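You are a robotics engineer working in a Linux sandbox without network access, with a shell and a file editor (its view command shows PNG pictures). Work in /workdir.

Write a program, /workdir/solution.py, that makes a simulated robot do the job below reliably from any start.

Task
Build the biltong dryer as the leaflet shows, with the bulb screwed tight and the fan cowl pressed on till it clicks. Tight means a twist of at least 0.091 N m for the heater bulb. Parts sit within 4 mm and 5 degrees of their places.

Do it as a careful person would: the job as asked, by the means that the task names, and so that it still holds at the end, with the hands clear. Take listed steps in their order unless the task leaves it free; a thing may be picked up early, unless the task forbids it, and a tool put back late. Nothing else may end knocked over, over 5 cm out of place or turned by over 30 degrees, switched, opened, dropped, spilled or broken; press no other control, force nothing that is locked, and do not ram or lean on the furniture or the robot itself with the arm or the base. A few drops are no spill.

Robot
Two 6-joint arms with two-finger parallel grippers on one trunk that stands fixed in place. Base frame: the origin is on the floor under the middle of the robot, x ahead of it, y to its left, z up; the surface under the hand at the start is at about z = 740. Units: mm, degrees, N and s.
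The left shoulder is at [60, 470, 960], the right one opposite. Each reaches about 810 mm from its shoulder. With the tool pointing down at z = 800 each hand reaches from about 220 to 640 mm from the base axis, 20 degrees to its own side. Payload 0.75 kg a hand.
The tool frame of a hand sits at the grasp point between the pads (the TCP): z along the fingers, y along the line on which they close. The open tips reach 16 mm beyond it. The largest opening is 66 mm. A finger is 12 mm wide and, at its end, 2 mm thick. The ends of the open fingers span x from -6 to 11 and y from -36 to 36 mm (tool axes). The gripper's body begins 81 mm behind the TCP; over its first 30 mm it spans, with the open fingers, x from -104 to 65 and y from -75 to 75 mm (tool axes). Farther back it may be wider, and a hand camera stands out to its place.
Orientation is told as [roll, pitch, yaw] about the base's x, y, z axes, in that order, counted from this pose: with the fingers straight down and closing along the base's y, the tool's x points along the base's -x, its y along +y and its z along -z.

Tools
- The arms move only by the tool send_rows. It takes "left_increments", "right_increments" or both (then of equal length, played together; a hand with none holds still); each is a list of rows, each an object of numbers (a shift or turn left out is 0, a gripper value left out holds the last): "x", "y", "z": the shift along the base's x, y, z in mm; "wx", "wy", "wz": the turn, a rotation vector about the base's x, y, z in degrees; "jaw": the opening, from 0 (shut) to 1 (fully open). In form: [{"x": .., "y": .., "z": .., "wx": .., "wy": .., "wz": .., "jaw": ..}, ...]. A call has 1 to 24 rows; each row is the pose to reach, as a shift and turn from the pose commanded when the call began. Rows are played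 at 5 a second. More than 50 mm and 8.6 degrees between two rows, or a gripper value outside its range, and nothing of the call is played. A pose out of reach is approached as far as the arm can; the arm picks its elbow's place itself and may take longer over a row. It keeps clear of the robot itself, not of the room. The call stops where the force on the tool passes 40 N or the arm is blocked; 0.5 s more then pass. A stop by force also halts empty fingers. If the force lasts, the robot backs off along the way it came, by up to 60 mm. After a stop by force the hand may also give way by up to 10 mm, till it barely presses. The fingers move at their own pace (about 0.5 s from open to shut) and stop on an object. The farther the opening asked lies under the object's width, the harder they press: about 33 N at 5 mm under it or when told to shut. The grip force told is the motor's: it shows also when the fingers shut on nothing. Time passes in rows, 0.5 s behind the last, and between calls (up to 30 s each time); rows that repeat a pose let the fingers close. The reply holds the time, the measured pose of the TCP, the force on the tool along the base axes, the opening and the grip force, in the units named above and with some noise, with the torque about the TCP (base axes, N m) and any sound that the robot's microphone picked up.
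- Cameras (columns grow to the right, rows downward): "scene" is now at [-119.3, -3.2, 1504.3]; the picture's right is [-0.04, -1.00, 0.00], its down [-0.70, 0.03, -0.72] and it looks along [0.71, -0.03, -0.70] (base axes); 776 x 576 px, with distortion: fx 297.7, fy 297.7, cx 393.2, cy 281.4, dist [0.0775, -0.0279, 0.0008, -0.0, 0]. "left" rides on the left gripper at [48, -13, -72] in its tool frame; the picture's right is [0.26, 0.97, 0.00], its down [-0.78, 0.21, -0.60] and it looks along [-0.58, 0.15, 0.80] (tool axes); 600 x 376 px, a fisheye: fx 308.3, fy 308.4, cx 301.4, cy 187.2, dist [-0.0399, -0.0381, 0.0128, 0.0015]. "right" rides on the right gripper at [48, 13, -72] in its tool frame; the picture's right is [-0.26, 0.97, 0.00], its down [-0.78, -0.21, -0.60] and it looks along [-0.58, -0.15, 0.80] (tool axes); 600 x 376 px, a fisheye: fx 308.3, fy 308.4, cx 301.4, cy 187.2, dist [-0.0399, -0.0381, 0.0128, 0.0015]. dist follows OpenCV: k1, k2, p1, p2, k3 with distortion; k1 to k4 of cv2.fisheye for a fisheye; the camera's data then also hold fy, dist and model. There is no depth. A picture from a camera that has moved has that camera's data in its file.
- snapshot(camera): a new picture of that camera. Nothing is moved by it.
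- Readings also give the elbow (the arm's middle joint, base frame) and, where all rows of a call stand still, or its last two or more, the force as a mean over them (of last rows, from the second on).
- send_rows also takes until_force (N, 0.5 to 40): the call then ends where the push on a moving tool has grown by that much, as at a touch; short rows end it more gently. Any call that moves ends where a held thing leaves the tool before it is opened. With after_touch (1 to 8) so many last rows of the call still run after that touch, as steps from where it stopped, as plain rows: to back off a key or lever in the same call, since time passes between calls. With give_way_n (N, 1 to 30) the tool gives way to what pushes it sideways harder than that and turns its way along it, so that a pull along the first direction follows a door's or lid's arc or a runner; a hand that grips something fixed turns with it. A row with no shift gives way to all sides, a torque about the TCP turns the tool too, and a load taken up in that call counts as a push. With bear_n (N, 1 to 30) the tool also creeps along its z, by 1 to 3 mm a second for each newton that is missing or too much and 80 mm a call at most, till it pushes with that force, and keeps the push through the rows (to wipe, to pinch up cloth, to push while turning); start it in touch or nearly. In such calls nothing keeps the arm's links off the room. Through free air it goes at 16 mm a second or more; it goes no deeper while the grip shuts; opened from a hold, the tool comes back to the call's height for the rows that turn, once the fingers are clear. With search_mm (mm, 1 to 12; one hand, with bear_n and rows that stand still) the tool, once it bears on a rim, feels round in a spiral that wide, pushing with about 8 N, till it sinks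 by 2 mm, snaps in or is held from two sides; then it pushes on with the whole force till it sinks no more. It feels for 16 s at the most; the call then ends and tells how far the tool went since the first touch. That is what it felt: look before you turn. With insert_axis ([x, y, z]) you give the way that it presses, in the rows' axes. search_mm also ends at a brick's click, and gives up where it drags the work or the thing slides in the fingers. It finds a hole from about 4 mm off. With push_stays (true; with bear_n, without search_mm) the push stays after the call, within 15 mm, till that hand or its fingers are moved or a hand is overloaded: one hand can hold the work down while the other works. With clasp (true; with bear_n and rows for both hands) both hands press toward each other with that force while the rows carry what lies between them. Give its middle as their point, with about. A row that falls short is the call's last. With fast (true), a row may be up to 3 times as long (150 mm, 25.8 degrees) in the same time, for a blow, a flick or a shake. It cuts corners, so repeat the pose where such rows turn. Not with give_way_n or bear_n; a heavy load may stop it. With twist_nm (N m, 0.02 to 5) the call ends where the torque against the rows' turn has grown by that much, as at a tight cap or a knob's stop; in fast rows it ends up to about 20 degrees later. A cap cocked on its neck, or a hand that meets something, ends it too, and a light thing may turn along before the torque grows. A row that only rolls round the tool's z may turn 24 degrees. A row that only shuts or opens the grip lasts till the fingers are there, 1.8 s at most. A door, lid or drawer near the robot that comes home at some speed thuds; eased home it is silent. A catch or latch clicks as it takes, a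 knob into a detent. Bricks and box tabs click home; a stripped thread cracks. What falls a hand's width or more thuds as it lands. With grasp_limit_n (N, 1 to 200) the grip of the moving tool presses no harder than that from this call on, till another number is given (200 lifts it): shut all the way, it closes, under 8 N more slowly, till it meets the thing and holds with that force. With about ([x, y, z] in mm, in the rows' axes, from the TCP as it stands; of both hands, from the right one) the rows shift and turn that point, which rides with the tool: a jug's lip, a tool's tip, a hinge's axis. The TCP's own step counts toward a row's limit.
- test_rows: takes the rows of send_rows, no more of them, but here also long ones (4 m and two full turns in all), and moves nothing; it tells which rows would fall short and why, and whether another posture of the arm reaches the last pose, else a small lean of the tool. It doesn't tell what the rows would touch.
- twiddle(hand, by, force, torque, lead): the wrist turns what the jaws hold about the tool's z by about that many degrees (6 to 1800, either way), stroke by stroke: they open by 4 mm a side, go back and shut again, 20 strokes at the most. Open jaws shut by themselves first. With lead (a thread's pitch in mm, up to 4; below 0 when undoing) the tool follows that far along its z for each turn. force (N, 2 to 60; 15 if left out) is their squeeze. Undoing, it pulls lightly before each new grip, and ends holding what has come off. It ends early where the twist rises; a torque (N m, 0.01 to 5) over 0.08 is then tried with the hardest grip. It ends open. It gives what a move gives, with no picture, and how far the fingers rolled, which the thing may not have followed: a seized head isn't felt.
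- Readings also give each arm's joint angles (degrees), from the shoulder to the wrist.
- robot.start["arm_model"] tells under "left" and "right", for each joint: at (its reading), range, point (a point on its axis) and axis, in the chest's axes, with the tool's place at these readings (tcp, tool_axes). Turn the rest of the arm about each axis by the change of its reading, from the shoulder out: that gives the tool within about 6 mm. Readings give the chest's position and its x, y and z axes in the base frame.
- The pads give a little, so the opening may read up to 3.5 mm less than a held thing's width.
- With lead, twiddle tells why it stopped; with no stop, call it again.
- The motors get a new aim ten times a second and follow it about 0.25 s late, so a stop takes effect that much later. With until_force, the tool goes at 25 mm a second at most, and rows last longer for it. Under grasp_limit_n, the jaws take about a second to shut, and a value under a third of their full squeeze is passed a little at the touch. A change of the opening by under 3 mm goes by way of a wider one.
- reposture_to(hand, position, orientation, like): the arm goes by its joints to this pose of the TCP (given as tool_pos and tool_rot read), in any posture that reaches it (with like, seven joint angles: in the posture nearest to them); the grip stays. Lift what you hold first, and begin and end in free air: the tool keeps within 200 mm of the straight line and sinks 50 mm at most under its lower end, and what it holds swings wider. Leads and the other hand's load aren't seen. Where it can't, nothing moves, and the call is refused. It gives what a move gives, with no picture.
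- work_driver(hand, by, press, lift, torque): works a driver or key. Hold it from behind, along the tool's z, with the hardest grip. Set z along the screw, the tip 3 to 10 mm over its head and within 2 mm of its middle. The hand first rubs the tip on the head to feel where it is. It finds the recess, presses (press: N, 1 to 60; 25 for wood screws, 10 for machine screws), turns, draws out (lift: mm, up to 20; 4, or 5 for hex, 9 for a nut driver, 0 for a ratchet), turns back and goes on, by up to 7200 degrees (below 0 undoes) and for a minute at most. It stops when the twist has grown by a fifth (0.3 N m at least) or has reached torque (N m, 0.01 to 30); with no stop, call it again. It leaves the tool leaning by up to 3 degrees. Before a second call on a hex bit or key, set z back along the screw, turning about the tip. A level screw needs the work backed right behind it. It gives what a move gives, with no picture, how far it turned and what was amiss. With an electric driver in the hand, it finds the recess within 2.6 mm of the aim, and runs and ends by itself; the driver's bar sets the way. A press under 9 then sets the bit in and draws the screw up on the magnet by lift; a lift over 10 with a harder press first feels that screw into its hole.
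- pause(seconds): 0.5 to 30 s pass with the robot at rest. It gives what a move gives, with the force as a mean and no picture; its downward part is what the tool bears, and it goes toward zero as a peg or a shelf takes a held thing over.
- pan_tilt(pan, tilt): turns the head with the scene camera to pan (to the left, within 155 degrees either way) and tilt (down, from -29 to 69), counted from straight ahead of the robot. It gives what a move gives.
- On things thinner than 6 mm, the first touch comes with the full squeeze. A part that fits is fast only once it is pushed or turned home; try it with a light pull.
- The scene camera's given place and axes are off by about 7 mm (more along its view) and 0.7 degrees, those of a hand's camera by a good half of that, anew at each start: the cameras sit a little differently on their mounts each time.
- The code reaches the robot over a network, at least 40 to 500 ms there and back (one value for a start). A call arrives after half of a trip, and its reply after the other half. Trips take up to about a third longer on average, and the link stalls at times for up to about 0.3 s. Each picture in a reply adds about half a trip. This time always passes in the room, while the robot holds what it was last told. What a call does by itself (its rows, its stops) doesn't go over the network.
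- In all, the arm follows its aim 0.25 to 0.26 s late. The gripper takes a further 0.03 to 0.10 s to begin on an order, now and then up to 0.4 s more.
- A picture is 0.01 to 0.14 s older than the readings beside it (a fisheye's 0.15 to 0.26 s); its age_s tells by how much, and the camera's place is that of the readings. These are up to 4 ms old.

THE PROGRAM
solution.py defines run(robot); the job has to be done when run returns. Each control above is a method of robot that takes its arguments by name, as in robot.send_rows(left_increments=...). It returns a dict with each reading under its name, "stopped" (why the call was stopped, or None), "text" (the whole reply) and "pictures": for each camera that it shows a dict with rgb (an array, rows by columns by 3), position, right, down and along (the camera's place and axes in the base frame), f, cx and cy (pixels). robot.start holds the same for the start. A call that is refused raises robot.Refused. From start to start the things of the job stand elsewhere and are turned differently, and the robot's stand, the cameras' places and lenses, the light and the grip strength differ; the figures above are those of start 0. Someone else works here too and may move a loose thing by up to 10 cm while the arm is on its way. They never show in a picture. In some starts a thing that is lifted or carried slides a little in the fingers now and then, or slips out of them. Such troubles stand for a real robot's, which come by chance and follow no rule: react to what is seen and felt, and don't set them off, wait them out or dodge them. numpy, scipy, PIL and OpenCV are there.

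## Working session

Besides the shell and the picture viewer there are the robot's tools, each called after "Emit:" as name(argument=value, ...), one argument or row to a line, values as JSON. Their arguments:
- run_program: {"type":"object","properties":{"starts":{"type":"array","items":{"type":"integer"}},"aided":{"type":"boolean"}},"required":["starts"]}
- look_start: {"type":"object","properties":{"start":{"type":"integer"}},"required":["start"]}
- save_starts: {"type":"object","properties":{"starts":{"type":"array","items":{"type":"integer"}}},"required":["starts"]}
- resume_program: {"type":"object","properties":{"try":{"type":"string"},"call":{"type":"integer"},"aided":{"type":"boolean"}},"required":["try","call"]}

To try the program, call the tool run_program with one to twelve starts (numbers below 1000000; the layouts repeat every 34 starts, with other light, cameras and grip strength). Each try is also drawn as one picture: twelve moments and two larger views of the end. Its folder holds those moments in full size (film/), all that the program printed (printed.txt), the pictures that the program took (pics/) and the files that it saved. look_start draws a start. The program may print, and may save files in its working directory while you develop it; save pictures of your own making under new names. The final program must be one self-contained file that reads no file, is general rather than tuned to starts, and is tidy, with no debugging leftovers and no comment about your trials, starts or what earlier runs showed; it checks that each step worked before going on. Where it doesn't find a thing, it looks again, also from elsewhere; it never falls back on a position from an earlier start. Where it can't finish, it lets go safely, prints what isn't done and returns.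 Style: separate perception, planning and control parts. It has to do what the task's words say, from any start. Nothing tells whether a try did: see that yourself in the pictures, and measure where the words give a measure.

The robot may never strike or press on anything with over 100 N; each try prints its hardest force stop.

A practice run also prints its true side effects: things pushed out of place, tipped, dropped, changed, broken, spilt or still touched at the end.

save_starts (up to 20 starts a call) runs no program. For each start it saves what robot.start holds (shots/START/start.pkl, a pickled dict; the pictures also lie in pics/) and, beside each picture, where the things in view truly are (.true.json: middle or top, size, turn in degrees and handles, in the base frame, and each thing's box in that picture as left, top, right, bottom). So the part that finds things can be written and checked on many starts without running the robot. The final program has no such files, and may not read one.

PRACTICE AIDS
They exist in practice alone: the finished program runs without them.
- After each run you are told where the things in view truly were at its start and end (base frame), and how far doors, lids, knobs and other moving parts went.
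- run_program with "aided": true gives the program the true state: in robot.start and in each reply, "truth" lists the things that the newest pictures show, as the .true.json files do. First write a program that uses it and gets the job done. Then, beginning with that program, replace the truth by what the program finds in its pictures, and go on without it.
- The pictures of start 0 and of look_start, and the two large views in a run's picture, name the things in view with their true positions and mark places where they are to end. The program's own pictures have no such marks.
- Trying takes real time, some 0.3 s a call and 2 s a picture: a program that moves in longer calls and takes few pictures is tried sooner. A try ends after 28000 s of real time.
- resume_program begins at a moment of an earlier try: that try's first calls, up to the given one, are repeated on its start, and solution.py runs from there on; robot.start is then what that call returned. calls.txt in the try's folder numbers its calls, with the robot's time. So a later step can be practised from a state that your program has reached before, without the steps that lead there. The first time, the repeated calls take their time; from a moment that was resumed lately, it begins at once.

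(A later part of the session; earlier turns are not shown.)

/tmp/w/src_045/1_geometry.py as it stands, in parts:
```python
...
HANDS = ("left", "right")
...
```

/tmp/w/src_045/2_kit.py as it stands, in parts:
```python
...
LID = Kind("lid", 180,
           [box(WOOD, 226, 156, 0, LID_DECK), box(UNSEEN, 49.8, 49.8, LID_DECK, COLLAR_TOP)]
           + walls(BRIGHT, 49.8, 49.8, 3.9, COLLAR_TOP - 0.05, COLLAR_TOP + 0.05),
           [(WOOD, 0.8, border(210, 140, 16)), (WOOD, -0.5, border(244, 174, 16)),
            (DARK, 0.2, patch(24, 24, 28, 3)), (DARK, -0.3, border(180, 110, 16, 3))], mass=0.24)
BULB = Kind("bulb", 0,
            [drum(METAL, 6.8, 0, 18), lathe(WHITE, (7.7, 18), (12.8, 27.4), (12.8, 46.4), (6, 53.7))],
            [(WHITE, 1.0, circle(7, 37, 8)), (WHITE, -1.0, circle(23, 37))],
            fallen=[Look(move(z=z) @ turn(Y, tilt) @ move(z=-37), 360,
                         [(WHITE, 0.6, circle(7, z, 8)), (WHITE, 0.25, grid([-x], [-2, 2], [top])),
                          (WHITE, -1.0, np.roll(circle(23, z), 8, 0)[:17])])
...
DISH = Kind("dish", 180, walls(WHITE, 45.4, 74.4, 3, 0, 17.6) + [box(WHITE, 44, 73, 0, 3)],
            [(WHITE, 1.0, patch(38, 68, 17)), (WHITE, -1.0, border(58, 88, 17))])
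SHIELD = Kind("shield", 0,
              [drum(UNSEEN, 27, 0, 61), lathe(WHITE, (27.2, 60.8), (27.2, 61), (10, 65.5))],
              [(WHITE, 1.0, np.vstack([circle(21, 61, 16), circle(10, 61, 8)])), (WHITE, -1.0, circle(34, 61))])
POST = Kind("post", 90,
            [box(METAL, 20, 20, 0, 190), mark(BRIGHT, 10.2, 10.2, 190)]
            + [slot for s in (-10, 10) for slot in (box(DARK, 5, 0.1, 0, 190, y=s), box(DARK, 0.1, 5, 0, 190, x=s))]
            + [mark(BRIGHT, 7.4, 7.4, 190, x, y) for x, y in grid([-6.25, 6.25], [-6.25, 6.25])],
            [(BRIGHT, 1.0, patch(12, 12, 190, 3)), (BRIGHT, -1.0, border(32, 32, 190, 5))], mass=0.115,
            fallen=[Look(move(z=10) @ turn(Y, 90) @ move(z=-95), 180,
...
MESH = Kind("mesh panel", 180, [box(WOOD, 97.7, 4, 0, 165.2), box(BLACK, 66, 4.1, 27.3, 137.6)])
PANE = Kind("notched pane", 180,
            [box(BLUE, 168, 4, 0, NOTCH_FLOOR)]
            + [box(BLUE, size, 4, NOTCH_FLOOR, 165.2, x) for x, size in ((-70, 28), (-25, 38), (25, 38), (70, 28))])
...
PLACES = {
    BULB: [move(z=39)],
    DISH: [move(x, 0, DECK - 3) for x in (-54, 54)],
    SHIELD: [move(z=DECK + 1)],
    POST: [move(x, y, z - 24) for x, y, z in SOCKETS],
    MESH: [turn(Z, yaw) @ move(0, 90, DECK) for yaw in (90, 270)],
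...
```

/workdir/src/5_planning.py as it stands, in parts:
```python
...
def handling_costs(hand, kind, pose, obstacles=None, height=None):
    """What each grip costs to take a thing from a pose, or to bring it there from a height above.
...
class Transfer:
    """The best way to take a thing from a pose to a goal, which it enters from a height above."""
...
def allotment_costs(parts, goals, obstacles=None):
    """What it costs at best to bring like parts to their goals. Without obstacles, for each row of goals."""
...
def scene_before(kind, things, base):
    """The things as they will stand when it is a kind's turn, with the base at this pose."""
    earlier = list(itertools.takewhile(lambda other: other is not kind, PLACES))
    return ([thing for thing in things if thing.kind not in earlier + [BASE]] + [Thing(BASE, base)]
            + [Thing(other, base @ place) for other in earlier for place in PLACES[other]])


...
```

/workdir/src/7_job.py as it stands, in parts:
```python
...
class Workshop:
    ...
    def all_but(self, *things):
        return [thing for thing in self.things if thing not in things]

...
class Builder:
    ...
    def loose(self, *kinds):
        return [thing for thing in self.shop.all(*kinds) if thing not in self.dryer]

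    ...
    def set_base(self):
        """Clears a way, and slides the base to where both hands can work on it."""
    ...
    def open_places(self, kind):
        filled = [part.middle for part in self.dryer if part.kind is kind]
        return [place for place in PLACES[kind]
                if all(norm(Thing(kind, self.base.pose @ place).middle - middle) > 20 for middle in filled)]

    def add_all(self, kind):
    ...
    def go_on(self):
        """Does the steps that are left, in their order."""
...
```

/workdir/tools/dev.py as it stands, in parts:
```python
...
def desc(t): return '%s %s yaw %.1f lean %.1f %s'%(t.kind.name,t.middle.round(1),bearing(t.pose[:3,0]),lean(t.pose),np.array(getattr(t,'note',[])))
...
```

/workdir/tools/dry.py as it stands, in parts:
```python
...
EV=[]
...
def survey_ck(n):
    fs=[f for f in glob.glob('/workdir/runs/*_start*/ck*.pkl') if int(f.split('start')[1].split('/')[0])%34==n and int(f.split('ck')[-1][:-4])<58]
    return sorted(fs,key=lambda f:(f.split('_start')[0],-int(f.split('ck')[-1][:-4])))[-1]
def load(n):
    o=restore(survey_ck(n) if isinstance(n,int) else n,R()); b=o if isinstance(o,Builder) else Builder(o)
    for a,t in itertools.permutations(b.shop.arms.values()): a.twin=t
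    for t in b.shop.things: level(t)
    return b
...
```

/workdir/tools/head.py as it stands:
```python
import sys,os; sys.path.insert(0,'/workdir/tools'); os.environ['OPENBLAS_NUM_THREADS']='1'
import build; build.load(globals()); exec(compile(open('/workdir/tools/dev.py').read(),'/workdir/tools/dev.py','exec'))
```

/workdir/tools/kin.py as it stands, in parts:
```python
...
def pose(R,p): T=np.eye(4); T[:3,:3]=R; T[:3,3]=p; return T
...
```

```bash
cd /workdir; sed -n 1,330p src/7_job.py
```

```text
# ======================================================================================
# The job
# ======================================================================================

LARGE_KINDS = (BASE, LID, STAND, LEAFLET, RACK, TRAY)
SMALL_KINDS = (COWL, DISH, DISH, SHIELD, FAN, BULB, ROD, ROD, ROD)
TIGHT, BULB_HOME, ROD_PLAY = 0.14, 31.3, 1.3


class Workshop:
    """The robot and what it knows of the table."""

    def __init__(self, robot):
        self.robot = robot
        self.arms = {hand: Arm(robot, hand) for hand in HANDS}
        for arm, twin in itertools.permutations(self.arms.values()):
            arm.twin = twin
        self.eyes = Eyes(robot, self.arms)
        self.things, self.table = [PLATFORM], None

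    def all(self, *kinds):
        return [thing for thing in self.things if thing.kind in kinds]

    def all_but(self, *things):
        return [thing for thing in self.things if thing not in things]

    def lacks(self, kind):
        return len(self.all(kind)) < (LARGE_KINDS + SMALL_KINDS).count(kind)

    def space(self, arm, gap=None, more=()):
        load = arm.load and Thing(arm.load.kind, arm.hold)
        return Space(arm.hand, self.all_but(arm.load) + arm.twin.pieces() + list(more), gap or arm.gap, load)

    def travel(self, arm, joints):
        arm.follow(self.space(arm).path(arm.joints, joints))

    def park(self, arm):
        posture = parking_posture(arm.hand)
        if way_length(arm.joints, posture) > 40:
            self.travel(arm, posture)

    def wake(self):
        for hand, arm in self.arms.items():
            find_mount(arm.calibration, self.eyes.develop(hand, self.robot.start["pictures"][hand]), WIDEST_GAP)
            arm.lose_command()
        for arm in sorted(self.arms.values(), key=lambda arm: -abs(arm.tool[1, 3])):
            if arm.tool[2, 3] < 1030:
                arm.follow([arm.joints, arm.joints - [0, (1040 - arm.tool[2, 3]) / 6, 0, 0, 0, 0]])
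            self.park(arm)
        self.robot.pan_tilt(pan=0, tilt=50)

    def discover(self, kinds, pictures):
        """Enters those of the lacking things that the pictures show. Returns them in groups that move as one."""
        groups = []
        for kind in filter(self.lacks, kinds):
            group = new_group(kind)
            spread = ON_ANYTHING if kind in SMALL_KINDS else ROUGHLY if kind is LEAFLET else ON_TABLE
            if spot(group, pictures, self.things, WORK_AREA, spread, (0, 14) if kind in SMALL_KINDS else (0,)):
                self.things += group
                groups.append(group)
        return groups

    def survey(self):
        """Finds everything on the table, and with it the errors of the arms and cameras."""
        overview = self.eyes.take("scene")
        given, self.table = overview.pose, find_table(overview)
        pictures, slack, landmarks = [overview], [Freedom([overview], overview.pose, (5, 5, 9, 0.5, 0.5, 0.5))], []

        def add_landmarks():
            landmarks.extend(Freedom(group, group[0].pose, ON_TABLE)
                             for group in self.discover(LARGE_KINDS, pictures) if group[0].kind is not LEAFLET)

        add_landmarks()
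        adjust(pictures, [], landmarks, slack, (3, 2))
        tour = Tour(self.table, WORK_AREA)
        for hand, arm in self.arms.items():
            for lowest, margin in ((1040, 75), (1020, 70), (980, 60), (900, 50), (880, 45), (880, 45)):
                if self.go_to_view(arm, tour, self.all(BASE, LID, TRAY, STAND), lowest, margin):
                    picture = self.eyes.take(hand)
                    pictures.append(picture)
                    register(picture, arm.calibration, [thing for group in landmarks for thing in group.members])
                    slack.append(Freedom([picture], picture.pose, UNSTEADY))
            self.park(arm)
            add_landmarks()
        adjust(pictures, [arm.calibration for arm in self.arms.values()], landmarks, slack, (12, 8, 5, 3, 2))
        self.eyes.head_error = inv(given) @ overview.pose
        self.discover(SMALL_KINDS * 2, pictures)
        self.look_for(*LARGE_KINDS, *SMALL_KINDS)

    def go_to_view(self, arm, tour, landmarks=(), lowest=880, margin=45):
        """Takes a hand to its next view, high up while a tall thing is yet to be found. Returns whether it got there."""
        if any(map(self.lacks, (STAND, RACK, LEAFLET))):
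            lowest = 1040
        for _ in range(3):
            with contextlib.suppress(Trouble):
                self.travel(arm, tour.next_view(self.space(arm), arm.calibration.mount, landmarks, lowest, margin))
                return True
        return False

    def views(self, area, height, rounds):
        """Yields more and more pictures of an area, from the head and from the hands that are free."""
        tour = Tour(self.table, area, height)
        free = sorted((arm for arm in self.arms.values() if not arm.load),
                      key=lambda arm: norm(area.mean(0) - SHOULDER[arm.hand][:2]))
        for arm in free:
            self.park(arm)
        pictures = [self.eyes.take("scene")]
        for arm in itertools.islice(itertools.cycle(free), rounds):
            pictures += [self.eyes.take(arm.hand) for _ in range(2) if self.go_to_view(arm, tour)]
            self.park(arm)
            yield pictures

    def look_for(self, *kinds):
        """Looks the table over again if a thing of these kinds is lacking."""
        if any(map(self.lacks, kinds)):
            for pictures in self.views(WORK_AREA, TABLE_Z + 20, 4):
                self.discover(kinds, pictures)
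                if not any(map(self.lacks, kinds)):
                    break

    def find_again(self, group, places=()):
        """Looks for things that move as one: near their last known pose, near their places, then all over the table."""
        thing, scene = group[0], self.all_but(*group)
        spread, floors = (ON_ANYTHING, (0, 14, 31)) if thing.kind in PLACES else (ON_TABLE, (0,))
        searches = [(around(thing.middle, 130), thing.middle[2], 2)]
        for place in places[:1]:
            floors += (place[2, 3] - TABLE_Z + 6,)
            searches.append((around(place[:3, 3], 160), place[2, 3] + thing.kind.height, 2))
        for area, height, rounds in searches + [(WORK_AREA, TABLE_Z + 20, 4)]:
            for pictures in self.views(area, height, rounds):
                if spot(group, pictures, scene, area, spread, floors, [thing.pose, *places]):
                    return
        raise Trouble(f"the {thing.kind.name} is nowhere to be seen", thing)

    def open_wide(self, arm):
        if self.space(arm, WIDEST_GAP).clearance(arm.joints) > 4:
            arm.set_gap(WIDEST_GAP)

    def take(self, thing, grip):
        """Looks at a thing from close by and grips it. Returns the arm."""
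        arm = self.arms[grip.hand]
        if arm.load or arm.twin.load:
            raise Trouble("a hand is still full")
        GRIPS[thing.kind].tried[arm.hand].append(thing.pose @ grip.pose)
        self.park(arm.twin)
        above = joints_for(arm.hand, thing.pose @ grip.pose @ move(z=-grip.back_off))
        if self.space(arm).clearance(above) < 8:
            arm.set_gap(grip.gap)
        self.travel(arm, above)
        if not refine([thing], [self.eyes.take(arm.hand)], self.things, NUDGED):
            raise Trouble(f"the {thing.kind.name} isn't where it was", thing)
        planned = thing.pose
        arm.set_gap(grip.gap)
        arm.glide(planned @ grip.pose)
        if thing.kind is ROD:
            arm.glide(planned @ grip.pose, gap=grip.width + 5)
        arm.settle(planned @ grip.pose, tolerance=COARSE)
        arm.grip(thing, grip.width)
        slide = difference(arm.hold @ grip.pose @ PINCH, PINCH) * [1, 0, 1, 0, 1, 0]
        arm.hold = displaced(PINCH, slide) @ inv(grip.held @ PINCH)
        arm.refuge, thing.pose = planned @ grip.pose @ inv(grip.held), arm.tool @ arm.hold
        return arm

    def fetch(self, thing, grip):
        """Takes a thing and lifts it. Returns the arm."""
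        arm = self.take(thing, grip)
        arm.glide(move(z=GRIPS[thing.kind].lift) @ arm.tool, 50)
        return arm

    def bring(self, arm, pose):
        self.travel(arm, joints_for(arm.hand, pose @ inv(arm.hold)))

    def leave(self, arm, back_off):
        arm.release()
        for way in (arm.tool @ move(z=-back_off), move(z=back_off) @ arm.tool):
            with contextlib.suppress(Trouble):
                arm.glide(way)
                break
        self.open_wide(arm)

    def put_down(self, arm, goal, back_off):
        thing, above = arm.load, move(z=GRIPS[arm.load.kind].lift) @ goal
        self.bring(arm, above)
        picture = self.eyes.take(arm.hand)
        find_in_hand(thing, arm.tool @ PINCH, picture, self.things)
        fit([picture], [thing], [Freedom([thing], arm.tool @ PINCH, IN_HAND)], self.things, (14, 8, 5, 3, 2))
        arm.hold = inv(arm.tool) @ thing.pose
        arm.settle(above, arm.hold, COARSE)
        arm.carry(move(z=[6]) @ goal, 80)
        arm.carry(move(z=[-3]) @ goal, 25)
        thing.pose = goal
        self.leave(arm, back_off)
        if not refine([thing], [self.eyes.take(arm.hand)], self.things, NUDGED):
            raise Trouble(f"the {thing.kind.name} didn't stay where it was put", thing)

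    def slide(self, thing, route):
        """Slides a heavy thing along a route as far as one grip holds. The hand bears only a part of its weight."""
        grip, count = sliding_grip(thing.kind, route, self.all_but(thing))
        arm = self.take(thing, grip)
        for leg in legs_of(route[:count]):
            arm.carry(leg, 80)
            arm.origin = thing.pose
            if not refine([thing], [self.eyes.take(arm.hand)], self.things, NUDGED):
                raise Trouble(f"the {thing.kind.name} doesn't follow the hand", thing)
            if np.any(np.abs(difference(thing.pose, arm.origin)) > (3, 3, 2.5, 5, 5, 5)):
                break
        thing.pose = flat_on_table(thing.pose)
        self.leave(arm, grip.back_off)
        if not refine([thing], [self.eyes.take(arm.hand)], self.things, ON_TABLE):
            raise Trouble(f"the {thing.kind.name} isn't where it was left", thing)

    def rake(self, rod):
        """Rolls a rod nearer with a stroke of the fingers."""
        hand, (above, behind, past) = raking_plan(rod, self.all_but(rod))
        arm = self.arms[hand]
        self.park(arm.twin)
        arm.set_gap(30)
        self.travel(arm, joints_for(hand, above))
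        arm.glide(behind)
        arm.glide(past)
        self.find_again([rod])

    def unload(self, arm, last_try):
        """Stands the load on the table, or puts it back: a panel has to go back, unless that keeps failing."""
        kind, goal = arm.load.kind, arm.refuge
        if (kind in PANELS) == last_try:
            goal = refuge(Space(arm.hand, self.all_but(arm.load), arm.gap + OPEN_TO_LEAVE), kind, arm.hold, self.table)
        self.put_down(arm, goal, 60)

    def clear_hands(self):
        """Puts down what is held, and takes both hands out of the work."""
        for arm in sorted(self.arms.values(), key=lambda arm: (bool(arm.load), -arm.tool[2, 3])):
            for last_try in (False, False, True):
                with contextlib.suppress(Trouble):
                    if arm.load and arm.load.kind in PLACES and norm(difference(arm.load.pose, arm.refuge)[:3]) > 10:
                        self.unload(arm, last_try)
                    elif arm.load or self.space(arm).clearance(arm.joints) < 20:
                        self.leave(arm, 30)
                    self.park(arm)
                    self.open_wide(arm)
                    arm.take_command()
                    break


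class Builder:
    """Goes through the leaflet's steps."""

    def __init__(self, shop):
        if shop.lacks(BASE):
            raise Trouble("the base is nowhere to be seen")
        self.shop, self.dryer = shop, shop.all(BASE)
        self.base, = self.dryer
        self.lookouts = []
        self.base_is_set = self.bulb_is_tight = self.stand_is_shifted = False

    @property
    def cowl_has_clicked(self):
        return any(arm.heard_click for arm in self.shop.arms.values())

    def loose(self, *kinds):
        return [thing for thing in self.shop.all(*kinds) if thing not in self.dryer]

    def set_aside(self, part, base, place=None, keep_out=()):
        """Puts a part down on a free spot of the table, from where it can get on to its place."""
        shop, others = self.shop, self.shop.all_but(part)
        goal = base @ (PLACES[part.kind][len(PLACES[part.kind]) // 2] if place is None else place)
        for look in part.kind.looks[:2]:
            transfer = resting_place(part, goal, shop.table, others, scene_before(part.kind, others, base), list(keep_out), look.attitude)
            if transfer:
                shop.put_down(shop.fetch(part, transfer.grip), transfer.goal, transfer.grip.back_off)
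                return
        raise Trouble(f"the {part.kind.name} can't be taken anywhere")

    def uncover(self, part, base, keep_out=()):
        """Sets aside what lies on a part or keeps the hands from it, and rakes a far rod within reach."""
        for other in self.loose(*STEADY):
            if other is not part and lies_on(other, part):
                self.set_aside(other, base, keep_out=keep_out)
        for most in (12, 6, 6, 6, 6, 6):
            if part.kind is not ROD or taking_cost(part, []) < most:
                break
            self.shop.rake(part)
        near = sorted((other for other in self.loose(POST, *STEADY) if other is not part),
                      key=lambda other: norm((other.middle - part.middle)[:2]))[:5]
        for count in range(3):
            cost, blockers = min(((taking_cost(part, self.shop.all_but(part, *some)), some)
                                  for some in itertools.combinations(near, count)), key=lambda pair: pair[0], default=(0, ()))
            if cost < 25:
                for other in blockers:
                    self.set_aside(other, base, keep_out=[*keep_out, Thing(ELBOW_ROOM, move(*part.middle))])
                return
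        for stand in self.shop.all(STAND):
            if clearance(*part.beads, [stand]) < 50 and not (self.loose(POST) or self.stand_is_shifted):
                self.shop.slide(stand, making_way(stand, part, self.shop.things, self.shop.table))
                self.stand_is_shifted = True

    def set_base(self):
        """Clears a way, and slides the base to where both hands can work on it."""
        shop, base = self.shop, self.base
        route, in_way = base_route(base, shop.things, shop.table)
        keep_out = [Thing(BASE, pose) for pose in route[::-2]]
        for thing in in_way:
            if floor_gaps(BASE, route, [thing]).min() < 10:
                self.uncover(thing, route[-1], keep_out)
                self.set_aside(thing, route[-1], keep_out=keep_out)
        for _ in range(12):
            if len(route) > 1:
                shop.slide(base, route)
                route = rest_of_route(route, base.pose)
        if len(route) > 1:
            raise Trouble("the base doesn't get to where it is slid", base)
        self.base_is_set = True

    def watch(self, arm, poses):
        """Brings the other hand's camera to where it sees the load, clear of where that is to go."""
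        shop, watcher = self.shop, arm.twin
        swept = [piece for joints in joints_for(arm.hand, poses @ inv(arm.hold)) for piece in arm_pieces(arm.hand, joints, arm.gap)]
        shop.open_wide(watcher)
        self.lookouts = watching_postures(shop.space(watcher, more=swept), watcher.calibration.mount, arm.load,
                                          poses[0], self.dryer, arm.tool[:3, 1])
        shop.travel(watcher, self.lookouts[0])

    def look_from_both(self, arm, landmarks):
        """Pictures from a hand and from the other one, which looks from two places if the first sees no landmarks."""
        shop, watcher = self.shop, arm.twin
        pictures = [shop.eyes.take(hand) for hand in (watcher.hand, arm.hand)][::-1]
        blind = sum(len(Outline(pictures[0], thing, shop.things).points) for thing in landmarks) < 25
        lookout = max(self.lookouts, key=lambda joints: way_length(watcher.joints, joints))
```

```bash
cd /workdir; sed -n 330,700p src/7_job.py
```

```text
        lookout = max(self.lookouts, key=lambda joints: way_length(watcher.joints, joints))
        if blind and shop.space(watcher).clearance(lookout) > 25:
            with contextlib.suppress(NoWay):
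                shop.travel(watcher, lookout)
                pictures.append(shop.eyes.take(watcher.hand))
        return pictures

    def sight(self, arm, place, landmarks=None):
        """Measures how the load lies in the hand. Returns its place as this arm has to aim for it, and the pictures."""
        shop, part, standing = self.shop, arm.load, self.base.pose
        landmarks = landmarks or landmarks_for(part.kind, self.dryer)
        part.pose = arm.tool @ arm.hold
        pictures = self.look_from_both(arm, landmarks)
        find_in_hand(part, arm.tool @ PINCH, pictures[0], shop.things)
        correction, part_shown, dryer_shown = relate(part, arm.tool @ PINCH, IN_HAND, self.dryer, landmarks, pictures, shop.things)
        if dryer_shown < 0.33:
            put_at(self.dryer, standing)
            raise Trouble("the dryer isn't where it was", self.base)
        if part_shown < (0.22 if part.kind is PANE else 0.28):
            raise Trouble(f"the {part.kind.name} can't be made out in the hand")
        arm.hold = inv(correction @ arm.tool) @ part.pose
        part.pose = arm.tool @ arm.hold
        return inv(correction) @ self.base.pose @ place, pictures

    def span(self, place, pictures):
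        """From the top of one post at a panel's place to that of the other."""
        goal = self.base.pose @ place
        posts = [post for post in self.dryer if post.kind is POST and abs((inv(goal) @ post.pose)[1, 3]) < 20]
        qualities, tops = zip(*[post_top(post, pictures, self.shop.things) for post in posts])
        if min(qualities) < 0.22:
            raise Trouble("a post isn't seen in its socket", posts[np.argmin(qualities)])
        return (tops[1] - tops[0]) @ goal[:3, :2]

    def sweep(self, arm, place, goal, sides, upright):
        """Sweeps the load's leading corner home. Returns the place as last seen, and whether the load is in."""
        part, entry = arm.load, ENTRIES[arm.load.kind]
        poses = entry.poses(entry.sweep, sides)
        for _ in range(3):
            arm.carry(goal @ poses, 30, entry.push)
            if part.kind in PANELS:
                arm.settle(goal @ poses[-1], arm.hold, entry.tolerance)
            goal, pictures = self.sight(arm, place)
            caught = entry.caught(inv(goal) @ part.pose, sides)
            if part.kind in PANELS:
                caught &= np.all(np.abs(self.span(place, pictures) - upright) < (2, 5))
            if caught:
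                break
            poses = PANEL_SHAKE if part.kind in PANELS else poses[-1:]
        return goal, caught

    def lower(self, arm, place, goal, sides):
        """Takes the load the rest of the way down, a panel only as far as the hand is clear. Returns whether it went.

        The dryer's top sways with the play of the posts, so what goes on top is also centred over the base.
        """
        part, entry, stop = arm.load, ENTRIES[arm.load.kind], 0.0
        if part.kind in PANELS:
            stop = lowest_release(Space(arm.hand, self.dryer, arm.gap + OPEN_TO_LEAVE), goal @ inv(arm.hold))
        arm.carry(goal @ move(z=stop) @ entry.poses(entry.finish, sides), 50, 1.5)
        if part.kind in (DISH, *ON_TOP):
            goal, _ = self.sight(arm, place, [self.base])
        if entry.rise(inv(goal) @ part.pose) > stop + entry.proud:
            return False
        if part.kind in ON_TOP:
            arm.push = 0.0
            arm.settle(displaced(part.pose, difference(goal, part.pose) * [1, 1, 0, 0, 0, 1]), arm.hold, SIDEWAYS)
        return True

    def attempt(self, arm, place, sides):
        """Tries once to put the load in from above, with these sides leading. Returns whether it went in."""
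        part, entry = arm.load, ENTRIES[arm.load.kind]
        goal, _ = self.sight(arm, place)
        for index, stop in enumerate(entry.poses(entry.stops, sides)):
            arm.carry([goal @ stop], 40 if index else 100)
            arm.settle(goal @ stop @ entry.lead(sides), arm.hold @ entry.lead(sides), entry.tolerance if index else COARSE)
            if not index:
                goal, pictures = self.sight(arm, place)
                upright = self.span(place, pictures) if part.kind in PANELS else None
        try:
            goal, caught = self.sweep(arm, place, goal, sides, upright) if entry.sweep else (goal, True)
            return caught and self.lower(arm, place, goal, sides)
        except Trouble:
            if not arm.load:
                raise
            return False

    def insert(self, arm, place):
        """Puts the load into its place, beginning anew from above wherever it doesn't go in."""
        part, entry, goal = arm.load, ENTRIES[arm.load.kind], self.base.pose @ place
        self.shop.bring(arm, goal @ move(z=entry.height))
        choices = entry.best_sides(self.shop.space(arm), goal, arm.hold)
        self.watch(arm, goal @ [np.eye(4), *(entry.poses(entry.stops, sides)[0] for sides in choices)])
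        for sides in itertools.islice(itertools.cycle(choices), 3):
            if self.attempt(arm, place, sides):
                return
            arm.carry([move(z=entry.height - (inv(goal) @ part.pose)[2, 3]) @ part.pose], 60)
        raise Trouble(f"the {part.kind.name} doesn't go in")

    def deliver(self, arm, place):
        """Inserts the load. Where that fails with the load still in the hand, it is watched from elsewhere."""
        for tries_left in (2, 1, 0):
            try:
                self.insert(arm, place)
                return
            except Trouble as trouble:
                if not (arm.load and tries_left):
                    raise
                self.shop.park(arm.twin)
                if trouble.thing is self.base:
                    self.shop.find_again(self.dryer)

    def let_go(self, arm, place, back_off):
        """Lets go of the load at its place and looks how it sits. Returns its pose in the place's frame."""
        shop, part = self.shop, arm.load
        shop.leave(arm, back_off)
        part.pose = self.base.pose @ place
        pictures = self.look_from_both(arm, landmarks_for(part.kind, self.dryer))
        if find_seated(part, place, self.dryer, pictures, shop.things) < 0.25:
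            raise Trouble(f"the {part.kind.name} isn't seen in its place", part)
        return inv(self.base.pose @ place) @ part.pose

    def seat(self, arm, place, grip):
        """Leaves the load in its place. A rod that stands out farther at one end is taken again and shifted along."""
        part, tool = arm.load, arm.tool
        astray = self.let_go(arm, place, grip.back_off)[0, 3]
        for _ in range(2):
            if part.kind is ROD and abs(astray) > ROD_PLAY:
                goal = part.pose @ move(x=-astray)
                arm.set_gap(grip.gap)
                arm.glide(tool)
                arm.settle(tool, tolerance=COARSE)
                arm.grip(part, grip.width)
                arm.carry(move(z=3) @ [part.pose, goal], 30)
                arm.settle(move(z=2) @ goal, arm.hold)
                astray = self.let_go(arm, place, grip.back_off)[0, 3]
        if not self.adopt(part):
            raise Trouble(f"the {part.kind.name} doesn't sit in its place", part)

    def adopt(self, part):
        """Counts a part to the dryer if it sits in one of its places."""
        for place in self.open_places(part.kind):
            if sits_at(part, self.base.pose @ place):
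                part.pose = self.base.pose @ place
                self.dryer.append(part)
        return part in self.dryer

    def add(self, part, place):
        """Fetches a part, by way of the table if no one grip serves, and puts it in its place."""
        shop, base = self.shop, self.base
        self.uncover(part, base.pose)
        transfer = Transfer(part.kind, part.pose, base.pose @ place, shop.all_but(part))
        for most in (16 if part.kind in STEADY else 30, 40):
            if transfer.cost > most and part.kind not in PANELS:
                self.set_aside(part, base.pose, place)
                transfer = Transfer(part.kind, part.pose, base.pose @ place, shop.all_but(part))
        if not transfer.grip:
            raise Trouble(f"no grip takes the {part.kind.name} to its place")
        arm = shop.fetch(part, transfer.grip)
        self.deliver(arm, place)
        self.seat(arm, place, transfer.grip)

    def bulb_height(self, arm, bulb):
        picture = self.shop.eyes.take(arm.hand)
        if not refine(self.dryer, [picture], self.shop.things, NUDGED):
            raise Trouble("the dryer isn't where it was", self.base)
        if not refine([bulb], [picture], self.shop.things, ALONG_AXIS):
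            raise Trouble("the bulb isn't in its holder", bulb)
        return bulb.pose[2, 3] - self.base.pose[2, 3]

    def tighten(self, bulb):
        """Screws the bulb down stroke by stroke, while the other hand keeps the base from turning along."""
        shop, base = self.shop, self.base
        hand, start, hold = screwing_plan(base.pose, shop.all_but(base))
        arm = shop.arms[hand]
        holder, grip = arm.twin, inv(base.pose) @ tool_pose(hand, start)
        shop.park(holder)
        shop.travel(arm, joints_for(hand, move(z=45) @ base.pose @ grip))
        holder.set_gap(2)
        shop.travel(holder, joints_for(holder.hand, move(z=25) @ tool_pose(holder.hand, hold)))
        self.bulb_height(arm, bulb)
        holder.follow([holder.joints, hold], 60)
        stops = 0
        for _ in range(16):
            if not holder.push:
                holder.follow([holder.joints, hold], push=10)
            arm.follow([arm.joints, joints_for(hand, base.pose @ grip)], 110, 40)
            arm.settle(base.pose @ grip, tolerance=COARSE)
            arm.grip(Thing(BULB, bulb.pose), 25.6)
            stops = stops + 1 if arm.screw(np.linspace(0, STROKE / 3 if stops else STROKE, 23), TIGHT) else 0
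            arm.set_gap(40)
            self.bulb_is_tight = self.bulb_height(arm, bulb) < BULB_HOME + 2.5 and stops >= 2
            if self.bulb_is_tight:
                break
        for hand, rise in ((arm, 45), (holder, 25)):
            hand.glide(move(z=rise) @ hand.tool)
            shop.open_wide(hand)
        if not self.bulb_is_tight:
            raise Trouble("the bulb doesn't come tight")

    def snap_on(self, cowl):
        """Presses on two sides of the cowl's top till it clicks."""
        shop = self.shop
        hand, posture = pressing_plan(cowl.pose, shop.all_but(cowl))
        arm, touch = shop.arms[hand], inv(cowl.pose) @ tool_pose(hand, posture)
        shop.park(arm.twin)
        shop.travel(arm, joints_for(hand, move(z=25) @ cowl.pose @ touch))
        if not refine([cowl], [shop.eyes.take(hand)], shop.things, NUDGED):
            raise Trouble("the cowl isn't on the collar", cowl)
        arm.glide(move(z=10) @ cowl.pose @ touch, gap=45)
        arm.settle(move(z=10) @ cowl.pose @ touch, tolerance=COARSE)
        arm.glide(cowl.pose @ touch, 30)
        arm.press(cowl.pose @ touch)
        arm.glide(move(z=35) @ arm.tool)
        if not self.cowl_has_clicked:
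            raise Trouble("the cowl doesn't click", cowl)

    def bring_forward(self):
        """Moves the last parts away from where the dryer's walls would shut them off."""
        for part in self.loose(ROD, LID, FAN, COWL):
            others = self.shop.all_but(part)
            if taking_cost(part, scene_before(part.kind, others, self.base.pose)) > taking_cost(part, others) + 6:
                self.uncover(part, self.base.pose)
                self.set_aside(part, self.base.pose)

    def open_places(self, kind):
        filled = [part.middle for part in self.dryer if part.kind is kind]
        return [place for place in PLACES[kind]
                if all(norm(Thing(kind, self.base.pose @ place).middle - middle) > 20 for middle in filled)]

    def add_all(self, kind):
        while places := self.open_places(kind):
            if kind in (POST, *PANELS):
                self.bring_forward()
            self.shop.look_for({POST: STAND, MESH: RACK, PANE: RACK}.get(kind, kind))
            parts = self.loose(kind)
            if not parts:
                raise Trouble(f"a {kind.name} is nowhere to be seen")
            i, j = next_transfer(parts, self.base.pose @ places, self.shop.things)
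            self.add(parts[i], places[j])

    def go_on(self):
        """Does the steps that are left, in their order."""
        if not self.base_is_set:
            self.set_base()
        for kind in PLACES:
            self.add_all(kind)
            if kind is BULB and not self.bulb_is_tight:
                self.tighten(*self.shop.all(BULB))
        if not self.cowl_has_clicked:
            self.snap_on(*self.shop.all(COWL))

    def trace(self, thing):
        """Finds out where a thing is whose pose is in doubt. What it stood in may have been moved with it."""
        shop = self.shop
        for bearer in shop.all(STAND, RACK):
            held = [part for part in self.loose(POST, *PANELS) if lies_on(part, bearer) and lean(part.pose) < 10]
            if thing is bearer:
                shop.find_again([bearer, *held])
            elif thing in held:
                seat = inv(bearer.pose) @ thing.pose
                shop.find_again([bearer, *(part for part in held if part is not thing)])
                thing.pose = bearer.pose @ seat
        if thing is self.base:
            shop.find_again(self.dryer)
        elif thing in shop.all(*PLACES):
            if thing in self.dryer:
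                self.dryer.remove(thing)
            shop.find_again([thing], self.base.pose @ self.open_places(thing.kind))
            self.adopt(thing)

    def build(self):
        """Builds the dryer. After a trouble it clears the hands, looks anew and goes on, till that is of no use."""
        troubles, doubt = collections.Counter(), None
        while True:
            try:
                self.trace(doubt)
                self.go_on()
                return
            except (Trouble, ValueError) as trouble:
                print(f"Trouble: {trouble}")
                troubles[str(trouble), len(self.dryer)] += 1
                if max(troubles.values()) > 5 or troubles.total() > 40:
                    raise Trouble(str(trouble)) from trouble
                doubt = getattr(trouble, "thing", None)
                self.shop.clear_hands()

    def undone(self):
        missing = [f"{len(places)} x {kind.name}" for kind in PLACES if (places := self.open_places(kind))]
        return missing + ["tightening the bulb"] * (not self.bulb_is_tight) + ["the cowl's click"] * (not self.cowl_has_clicked)


def run(robot):
    shop, builder = Workshop(robot), None
    try:
        shop.wake()
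        shop.survey()
        builder = Builder(shop)
        builder.build()
        print("The dryer is built.")
    except (Trouble, robot.Refused) as trouble:
        print(f"Stopped, as {trouble}. Not done:", ", ".join(builder.undone()) if builder else "the whole build")
    shop.clear_hands()
```

```bash
cd /tmp/w/t1; (SRC=/tmp/w/src_045 python /workdir/tools/dry.py 28 11 17 > a.txt 2>&1 &  python /workdir/tools/dry.py 28 11 17 > b.txt 2>&1; wait); cut -c1-700 a.txt; echo; cut -c1-700 b.txt
```

```text
28 19s cowl>0 @375,42,-6 bulbR1 dishR7 dishR7 shieR1 postR3 postR1 postR0 postR1 meshL4 meshL7 paneL5 !(no grip takes the notched pane to its place) FAILED
11 35s cowl>0 dish>0 @372,120,179 bulbL0 dishL5 dishR11 shieR2 postL5 postR4 postR2 postR2 meshL0 meshL2 paneL5 paneL7 rodR4 rodR9 stand[0. 0.] !(the rod can't be taken anywhere) FAILED
Traceback (most recent call last):
  File "/tmp/w/src_045/7_job.py", line 431, in deliver
    self.insert(arm, place)
    ~~~~~~~~~~~^^^^^^^^^^^^
  File "/tmp/w/src_045/7_job.py", line 418, in insert
    self.shop.bring(arm, goal @ move(z=entry.height))
    ~~~~~~~~~~~~~~~^^^^^^^^^^^^^^^^^^^^^^^^^^^^^^^^^^
  File "/tmp/w/src_045/7_job.py", line 173, in bring
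    self.travel(arm, joints_for(arm.hand, pose @ inv(arm.hold)))
    ~~~~~~~~~~~^^^^^^^^^^^^^^^^^^^^^^^^^^^^^^^^^^^^^^^^^^^^^^^^^
  File "/tmp/w/src_045/7_job.py", line 37, in travel
    arm.follow(self.space(arm).path(arm.joints, joints))
               ~~~~~~~~~~~~~~~~~~~~^^^^^^^^^^^^^^^^^^^^
  File "/tmp/w/src_045/5_planning.py", line 100, in path
    raise NoWay(f"the {self.hand} arm finds no free way")
NoWay: the left arm finds no free way

During handling of the above exception, another exception occurred:

Traceback (most recent call last):
  File "/workdir/tools/dry.py", line 69, in <module>
    b.go_on()
    ~~~~~~~^^
  File "/tmp/w/src_045/7_job.py", line 575, in go_on
    self.add_all(kind)
    ~~~~~~~~~~~~^^^^^^
  File "/tmp/w/src_045/7_job.py", line 568, in add_all
    self.add(parts[i], places[j])
    ~~~~~~~~^^^^^^^^^^^^^^^^^^^^^
  File "/tmp/w/src_045/7_job.py", line 488, in add
    self.deliver(arm, place)
    ~~~~~~~~~~~~^^^^^^^^^^^^
  File "/tmp/w/src_045/7_job.py", line 437, in deliver
    if trouble.thing is self.base:
       ^^^^^^^^^^^^^
AttributeError: 'NoWay' object has no attribute 'thing'
17 35s @366,116,85 bulbL1 dishL8 dishR8 shieL1 postR9 postR5 postR1 postR2 meshL0 meshL1 paneL0 paneL0 rodL5 rodR7 rodR10 lidL1 fanL5 !(the left arm finds no free way) FAILED

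28 19s cowl>0 @375,42,-6 bulbR1 dishR7 dishR7 shieR1 postR3 postR1 postR0 postR1 meshL4 meshL8 paneL5 !(no grip takes the notched pane to its place) FAILED
11 34s cowl>0 dish>0 @372,120,179 bulbL0 dishL5 dishR11 shieR2 postL5 postR4 postR2 postR2 meshL0 meshL2 paneL4 paneL8 rodR4 rodR9 stand[0. 0.] !(the rod can't be taken anywhere) FAILED
17 34s @366,116,85 bulbL1 dishL8 dishR8 shieL1 postR9 postR5 postR1 postR2 meshL0 meshL1 paneL0 paneL0 rodL5 rodR7 rodR11 lidL1 fanL5 cowlL1
```

```bash
cd /tmp/w/t1; cat > d28.py <<'E'
import sys; sys.argv=['x']
__name__='x'
exec(open('/workdir/tools/dry.py').read())
b=load(28)
print(survey_ck(28))
t0=[(t,t.pose.copy()) for t in b.shop.things]
b.set_base()
for kind in (POST,MESH,PANE,LID):
    things=b.shop.things; base=b.base.pose
    parts=[t for t in things if t.kind is kind]
    ob=[t for t in scene_before(kind,things,base) if t.kind is not kind]
    print(kind.name,allotment_costs(parts,base@PLACES[kind][:len(parts)],ob))
try: b.go_on()
except Trouble as e: print(e)
print(EV)
for t in b.shop.things: print(desc(t))
part,=b.loose(PANE); place,=b.open_places(PANE); goal=b.base.pose@place; ob=b.shop.all_but(part)
for hand in HANDS:
    a=handling_costs(hand,PANE,part.pose,ob).min(0); c=handling_costs(hand,PANE,goal,ob,185).min(0)
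    a0=handling_costs(hand,PANE,part.pose).min(0); c0=handling_costs(hand,PANE,goal,None,185).min(0)
    np.set_printoptions(precision=0,linewidth=250,suppress=True)
    print(hand); print(a); print(a0); print(c); print(c0)
E
STDOUT=1 python d28.py
```

```text
/workdir/runs/040_start96/ck40.pkl
post 4.825735706893971
mesh panel 9.329778880601197
notched pane 17.767188905180948
lid 0.43639786675163067
no grip takes the notched pane to its place
['cowl>0', 'bulbR1', 'dishR7', 'dishR7', 'shieR1', 'postR3', 'postR1', 'postR0', 'postR1', 'meshL4', 'meshL8', 'paneL5', '!(no grip takes the notched pane to its place)']
platform [-112.     0.   767.5] yaw 0.0 lean 0.0 []
base [375.7  42.9 763.7] yaw -6.6 lean 0.0 [0.71 0.91]
lid [354.8 304.3 754. ] yaw -86.2 lean 0.1 [0.71 0.89]
post stand [ 527.8 -309.5  756. ] yaw 89.6 lean 0.1 [0.63 0.56]
post [471.4  87.2 841.3] yaw -6.6 lean 0.0 []
post [458.7 -22.1 841.3] yaw -6.6 lean 0.0 []
post [292.6 107.9 841.3] yaw -6.6 lean 0.0 []
post [279.9  -1.3 841.3] yaw -6.6 lean 0.0 []
leaflet [ 774.3 -338.8  889.8] yaw -93.6 lean 1.4 [0.73 0.92]
panel rack [606.5 276.2 764. ] yaw -113.9 lean 0.0 [0.71 0.85]
mesh panel [465.1  32.5 852.9] yaw -96.6 lean 0.0 []
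mesh panel [286.3  53.3 852.9] yaw 83.4 lean 0.0 []
notched pane [382.   97.5 852.9] yaw -6.6 lean 0.0 []
notched pane [661.3 251.9 836.1] yaw -113.9 lean 0.0 []
tray [ 406.9 -253.8  750.5] yaw -90.4 lean 0.1 [0.87 0.82]
cowl [ 510.  -540.   755.8] yaw 60.0 lean 0.0 [0.71 0.93]
dish [429.3  36.7 776.1] yaw -6.6 lean 0.0 [0.66 0.73]
dish [322.   49.2 776.1] yaw -6.6 lean 0.0 [0.63 0.73]
shield [375.7  42.9 804. ] yaw -6.6 lean 0.0 [0.72 0.95]
fan [ 282.9 -438.7  750.9] yaw 51.5 lean 0.9 [0.57 0.79]
bulb [375.7  42.9 805.8] yaw -6.6 lean 0.0 [0.65 0.95]
rod [598.4 -76.6 744.3] yaw -20.1 lean 0.4 [0.82 0.94]
rod [ 323.4 -215.9  748.9] yaw 62.9 lean 3.9 [0.79 0.91]
rod [ 620.3 -261.3  744.1] yaw 64.1 lean 0.2 [0.74 0.87]
left
[inf inf inf inf inf 12. 10. 10. 10. 10. 10. 10. 12. inf inf inf inf inf inf inf inf 12. 11. 10. 10. 10. 10. 10. 11. 13. inf inf inf inf inf inf inf 15. 11. 10. 10. 11. 10. 10. 11. 12. inf inf inf inf inf]
[inf inf inf inf inf 12. 10. 10. 10. 10. 10. 10. 12. inf inf inf inf inf inf inf inf 12. 11. 10. 10. 10. 10. 10. 11. 13. inf inf inf inf inf inf inf 14. 11. 10. 10. 11. 10. 10. 11. 12. inf inf inf inf inf]
[inf  7.  4.  2.  4. inf inf inf inf inf inf inf inf  4.  7. inf inf inf inf inf  4. inf inf inf inf inf inf inf inf inf  1.  1.  3. inf inf inf inf inf inf inf inf inf inf inf inf inf  2.  1.  2. inf inf]
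[ 4.  3.  2.  1.  4. inf inf inf inf inf inf inf inf  3.  1.  0.  0.  4.  3.  2.  2. inf inf inf inf inf inf inf inf inf  1.  0.  0.  0.  4.  3.  2. inf inf inf inf inf inf inf inf inf  2.  0.  0.  0.  0.]
right
[inf inf inf inf inf inf inf inf inf inf inf inf inf inf inf inf inf inf inf inf inf inf inf inf inf inf inf inf inf inf inf inf inf inf inf inf inf inf inf inf inf inf inf inf inf inf inf inf inf inf inf]
[inf inf inf inf inf inf inf inf inf inf inf inf inf inf inf inf inf inf inf inf inf inf inf inf inf inf inf inf inf inf inf inf inf inf inf inf inf inf inf inf inf inf inf inf inf inf inf inf inf inf inf]
[inf  8.  4.  3. inf inf inf inf inf inf inf inf inf  4.  7. inf inf inf inf inf  5. inf inf inf inf inf inf inf inf inf  2.  1.  3. inf inf inf inf inf inf inf inf inf inf inf inf inf inf  2.  3. inf inf]
[ 4.  3.  2.  2. inf inf inf inf inf inf inf inf inf  4.  1.  0.  0.  4.  3.  2.  4. inf inf inf inf inf inf inf inf inf  2.  1.  0.  0.  4.  3.  3. inf inf inf inf inf inf inf inf inf inf  1.  0.  0.  0.]
```

```bash
cd /tmp/w/t1; cat > d28.py <<'E'
import sys; sys.argv=['x']
__name__='x'
exec(open('/workdir/tools/dry.py').read())
b=load(28)
b.set_base()
for k in (BULB,DISH,SHIELD,POST,MESH): b.add_all(k)
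np.set_printoptions(precision=0,linewidth=250,suppress=True)
for part in b.loose(PANE):
  for place in b.open_places(PANE):
    goal=b.base.pose@place; ob=b.shop.all_but(part)
    print(desc(part),goal[:3,3],Transfer(PANE,part.pose,goal,ob).cost)
    for hand in HANDS:
        a=handling_costs(hand,PANE,part.pose,ob).min(0); c=handling_costs(hand,PANE,goal,ob,185).min(0)
        print('  ',hand,np.flatnonzero(np.isfinite(a+c)),(a+c).min())
E
STDOUT=1 python d28.py; grep -n "RACK\|SLOT" /workdir/src/[234]*.py | head -30; cd /workdir; grep -l "panel.*back\|unload" runs/04[0-5]*/printed.txt | head; cat tools/trace.py | head -80
```

```text
notched pane [625. 268. 836.] yaw -113.9 lean 0.0 [] [369. -12. 770.] 9.478858969852759
   left [ 1  2  3  4 13 14 20 30 31 32 46 47 48] 6.9530438984216865
   right [] inf
notched pane [625. 268. 836.] yaw -113.9 lean 0.0 [] [382.  98. 770.] 5.350375557473533
   left [ 1  2  3  4  5  6  7  8 10 11 12 13 14 20 21 22 23 24 26 27 28 29 30 31 32 37 38 39 40 42 43 44 45 46 47 48] 5.1373990385570405
   right [] inf
notched pane [661. 252. 836.] yaw -113.9 lean 0.0 [] [369. -12. 770.] inf
   left [] inf
   right [] inf
notched pane [661. 252. 836.] yaw -113.9 lean 0.0 [] [382.  98. 770.] inf
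   left [] inf
   right [] inf
/workdir/src/2_kit.py:161:RACK = Kind("panel rack", 360, [box(BROWN, 140, 160, 0, 12.5)] + [box(UNSEEN, 15, 156, 12.5, 48, x) for x in (-29, 29)],
# development tracing: wraps the program's functions with logging, overlays and checkpoints
import functools,glob
def shot(pics,outs,things,tag):
    ims=[draw(p,outs,things,2) for p in pics if p.fisheye][-3:]
    if ims: cv2.imwrite('o_%s_%s.jpg'%(''.join(c for c in pics[0].name if c.isdigit()).zfill(4),tag),np.hstack(ims))
_fit=fit; LAST={}
def fit(pictures,things,freedoms,scene,reaches):
    o=_fit(pictures,things,freedoms,scene,reaches); who=sys._getframe(1).f_code.co_name
    if who not in('spot','register','adjust','find_mount'):
        log('  %s'%who,' '.join('%s:%s'%(t.kind.name[:5],'/'.join('%.2f(%d)'%(agreement([x]),len(x.points)) for x in o if x.thing is t)) for t in things),*[str(f.used.round(1)+0).replace('0.','.').replace(' . ',' 0 ') if 0 else '('+' '.join('%.2g'%round(v,1) if abs(v)>=.05 else '0' for v in f.used)+')' for f in freedoms[:2]]); shot(pictures,o,[],who)
    return o
def wrapm(cls,name,before=None,after=None):
    f=getattr(cls,name)
    def g(self,*a,**k):
        if before: before(self,*a,**k)
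        r=f(self,*a,**k)
        if after: after(self,r,*a,**k)
        return r
    setattr(cls,name,g)
def _t(self,m,thing=None): log('TROUBLE',m); Exception.__init__(self,m); self.thing=thing
Trouble.__init__=_t
def ck(b,tag): save(b,'ck%d.pkl'%b.shop.robot.n); log('CHECKPOINT',b.shop.robot.n,tag)
wrapm(Arm,'settle',None,lambda s,r,goal,offset=np.eye(4),tolerance=None:log('  settled',difference(goal,s.tool@offset).round(1)))
wrapm(Workshop,'take',lambda s,t,g:log('TAKE',desc(t),g.hand,'tilt %d roll %d'%(lean(g.pose),np.degrees(np.arcsin((t.pose@g.pose)[2,1])))))
wrapm(Builder,'set_aside',lambda s,t,*a,**k:log('ASIDE',desc(t)))
wrapm(Workshop,'find_again',None,lambda s,r,g,*a:log('REFOUND',desc(g[0])))
wrapm(Builder,'span',None,lambda s,r,*a:log('  SPAN',r.round(1)))
def _ad(s,p):
    g=min((s.base.pose@q for q in PLACES[p.kind]),key=lambda g:norm(g[:3,3]-p.pose[:3,3])); m=move(*p.kind.bounds.middle)
    log('CHECK',p.kind.name,to_twist(inv(g@m)@nearest_alike(p.kind,p.pose,g)@m).round(1))
wrapm(Builder,'adopt',_ad)
wrapm(Builder,'let_go',None,lambda s,r,*a:log('  LETGO',to_twist(r).round(1)))
wrapm(Workshop,'rake',lambda s,t:log('RAKE',desc(t)))
def _sg(s,r,arm,place,*a): LAST['goal']=r[0]; LAST['part']=arm.load; log('  SIGHT',to_twist(inv(r[0])@arm.load.pose).round(1))
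wrapm(Builder,'sight',None,_sg)
wrapm(Arm,'carry',None,lambda s,r,poses,*v:len(poses)>1 and LAST.get('part') is s.load and log('  CARRIED',to_twist(inv(LAST['goal'])@s.load.pose).round(1),'dq',(s.joints-joints_for(s.hand,poses[-1]@inv(s.hold))).round(1)))
wrapm(Builder,'insert',None,lambda s,r,arm,place:log('INSERTED',to_twist(inv(s.base.pose@place)@arm.load.pose).round(1)))
wrapm(Builder,'add',None,lambda s,r,p,pl:ck(s,p.kind.name))
wrapm(Builder,'set_base',None,lambda s,r:ck(s,'base'))
wrapm(Builder,'tighten',None,lambda s,r,b:ck(s,'tight'))
def only(*kinds):
    f=Builder.add_all
    Builder.add_all=lambda s,k:k in kinds and f(s,k)
    if BULB not in kinds: Builder.tighten=lambda *a:None
    if COWL not in kinds: Builder.snap_on=lambda *a:None
def start_no(): return int(os.getcwd().split('start')[-1])
def resume(robot,path):
    o=restore(path,Spy(robot,int(path.split('ck')[-1][:-4]))); b=o if isinstance(o,Builder) else Builder(o)
    for a,t in itertools.permutations(b.shop.arms.values()): a.twin=t
    return b
def guarded(f):
    def run(robot):
        try: f(robot)
        except Exception as e: log(traceback.format_exc()); print('EXC',repr(e))
    return run
Arm.push=0.0; Arm.in_command=True; Arm.heard_click=False; Builder.stand_is_shifted=False; Builder.base_is_set=True; Builder.bulb_is_tight=False
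wrapm(Builder,'bulb_height',None,lambda s,r,*a:log('BULBZ %.1f'%r,desc(s.base)))
```

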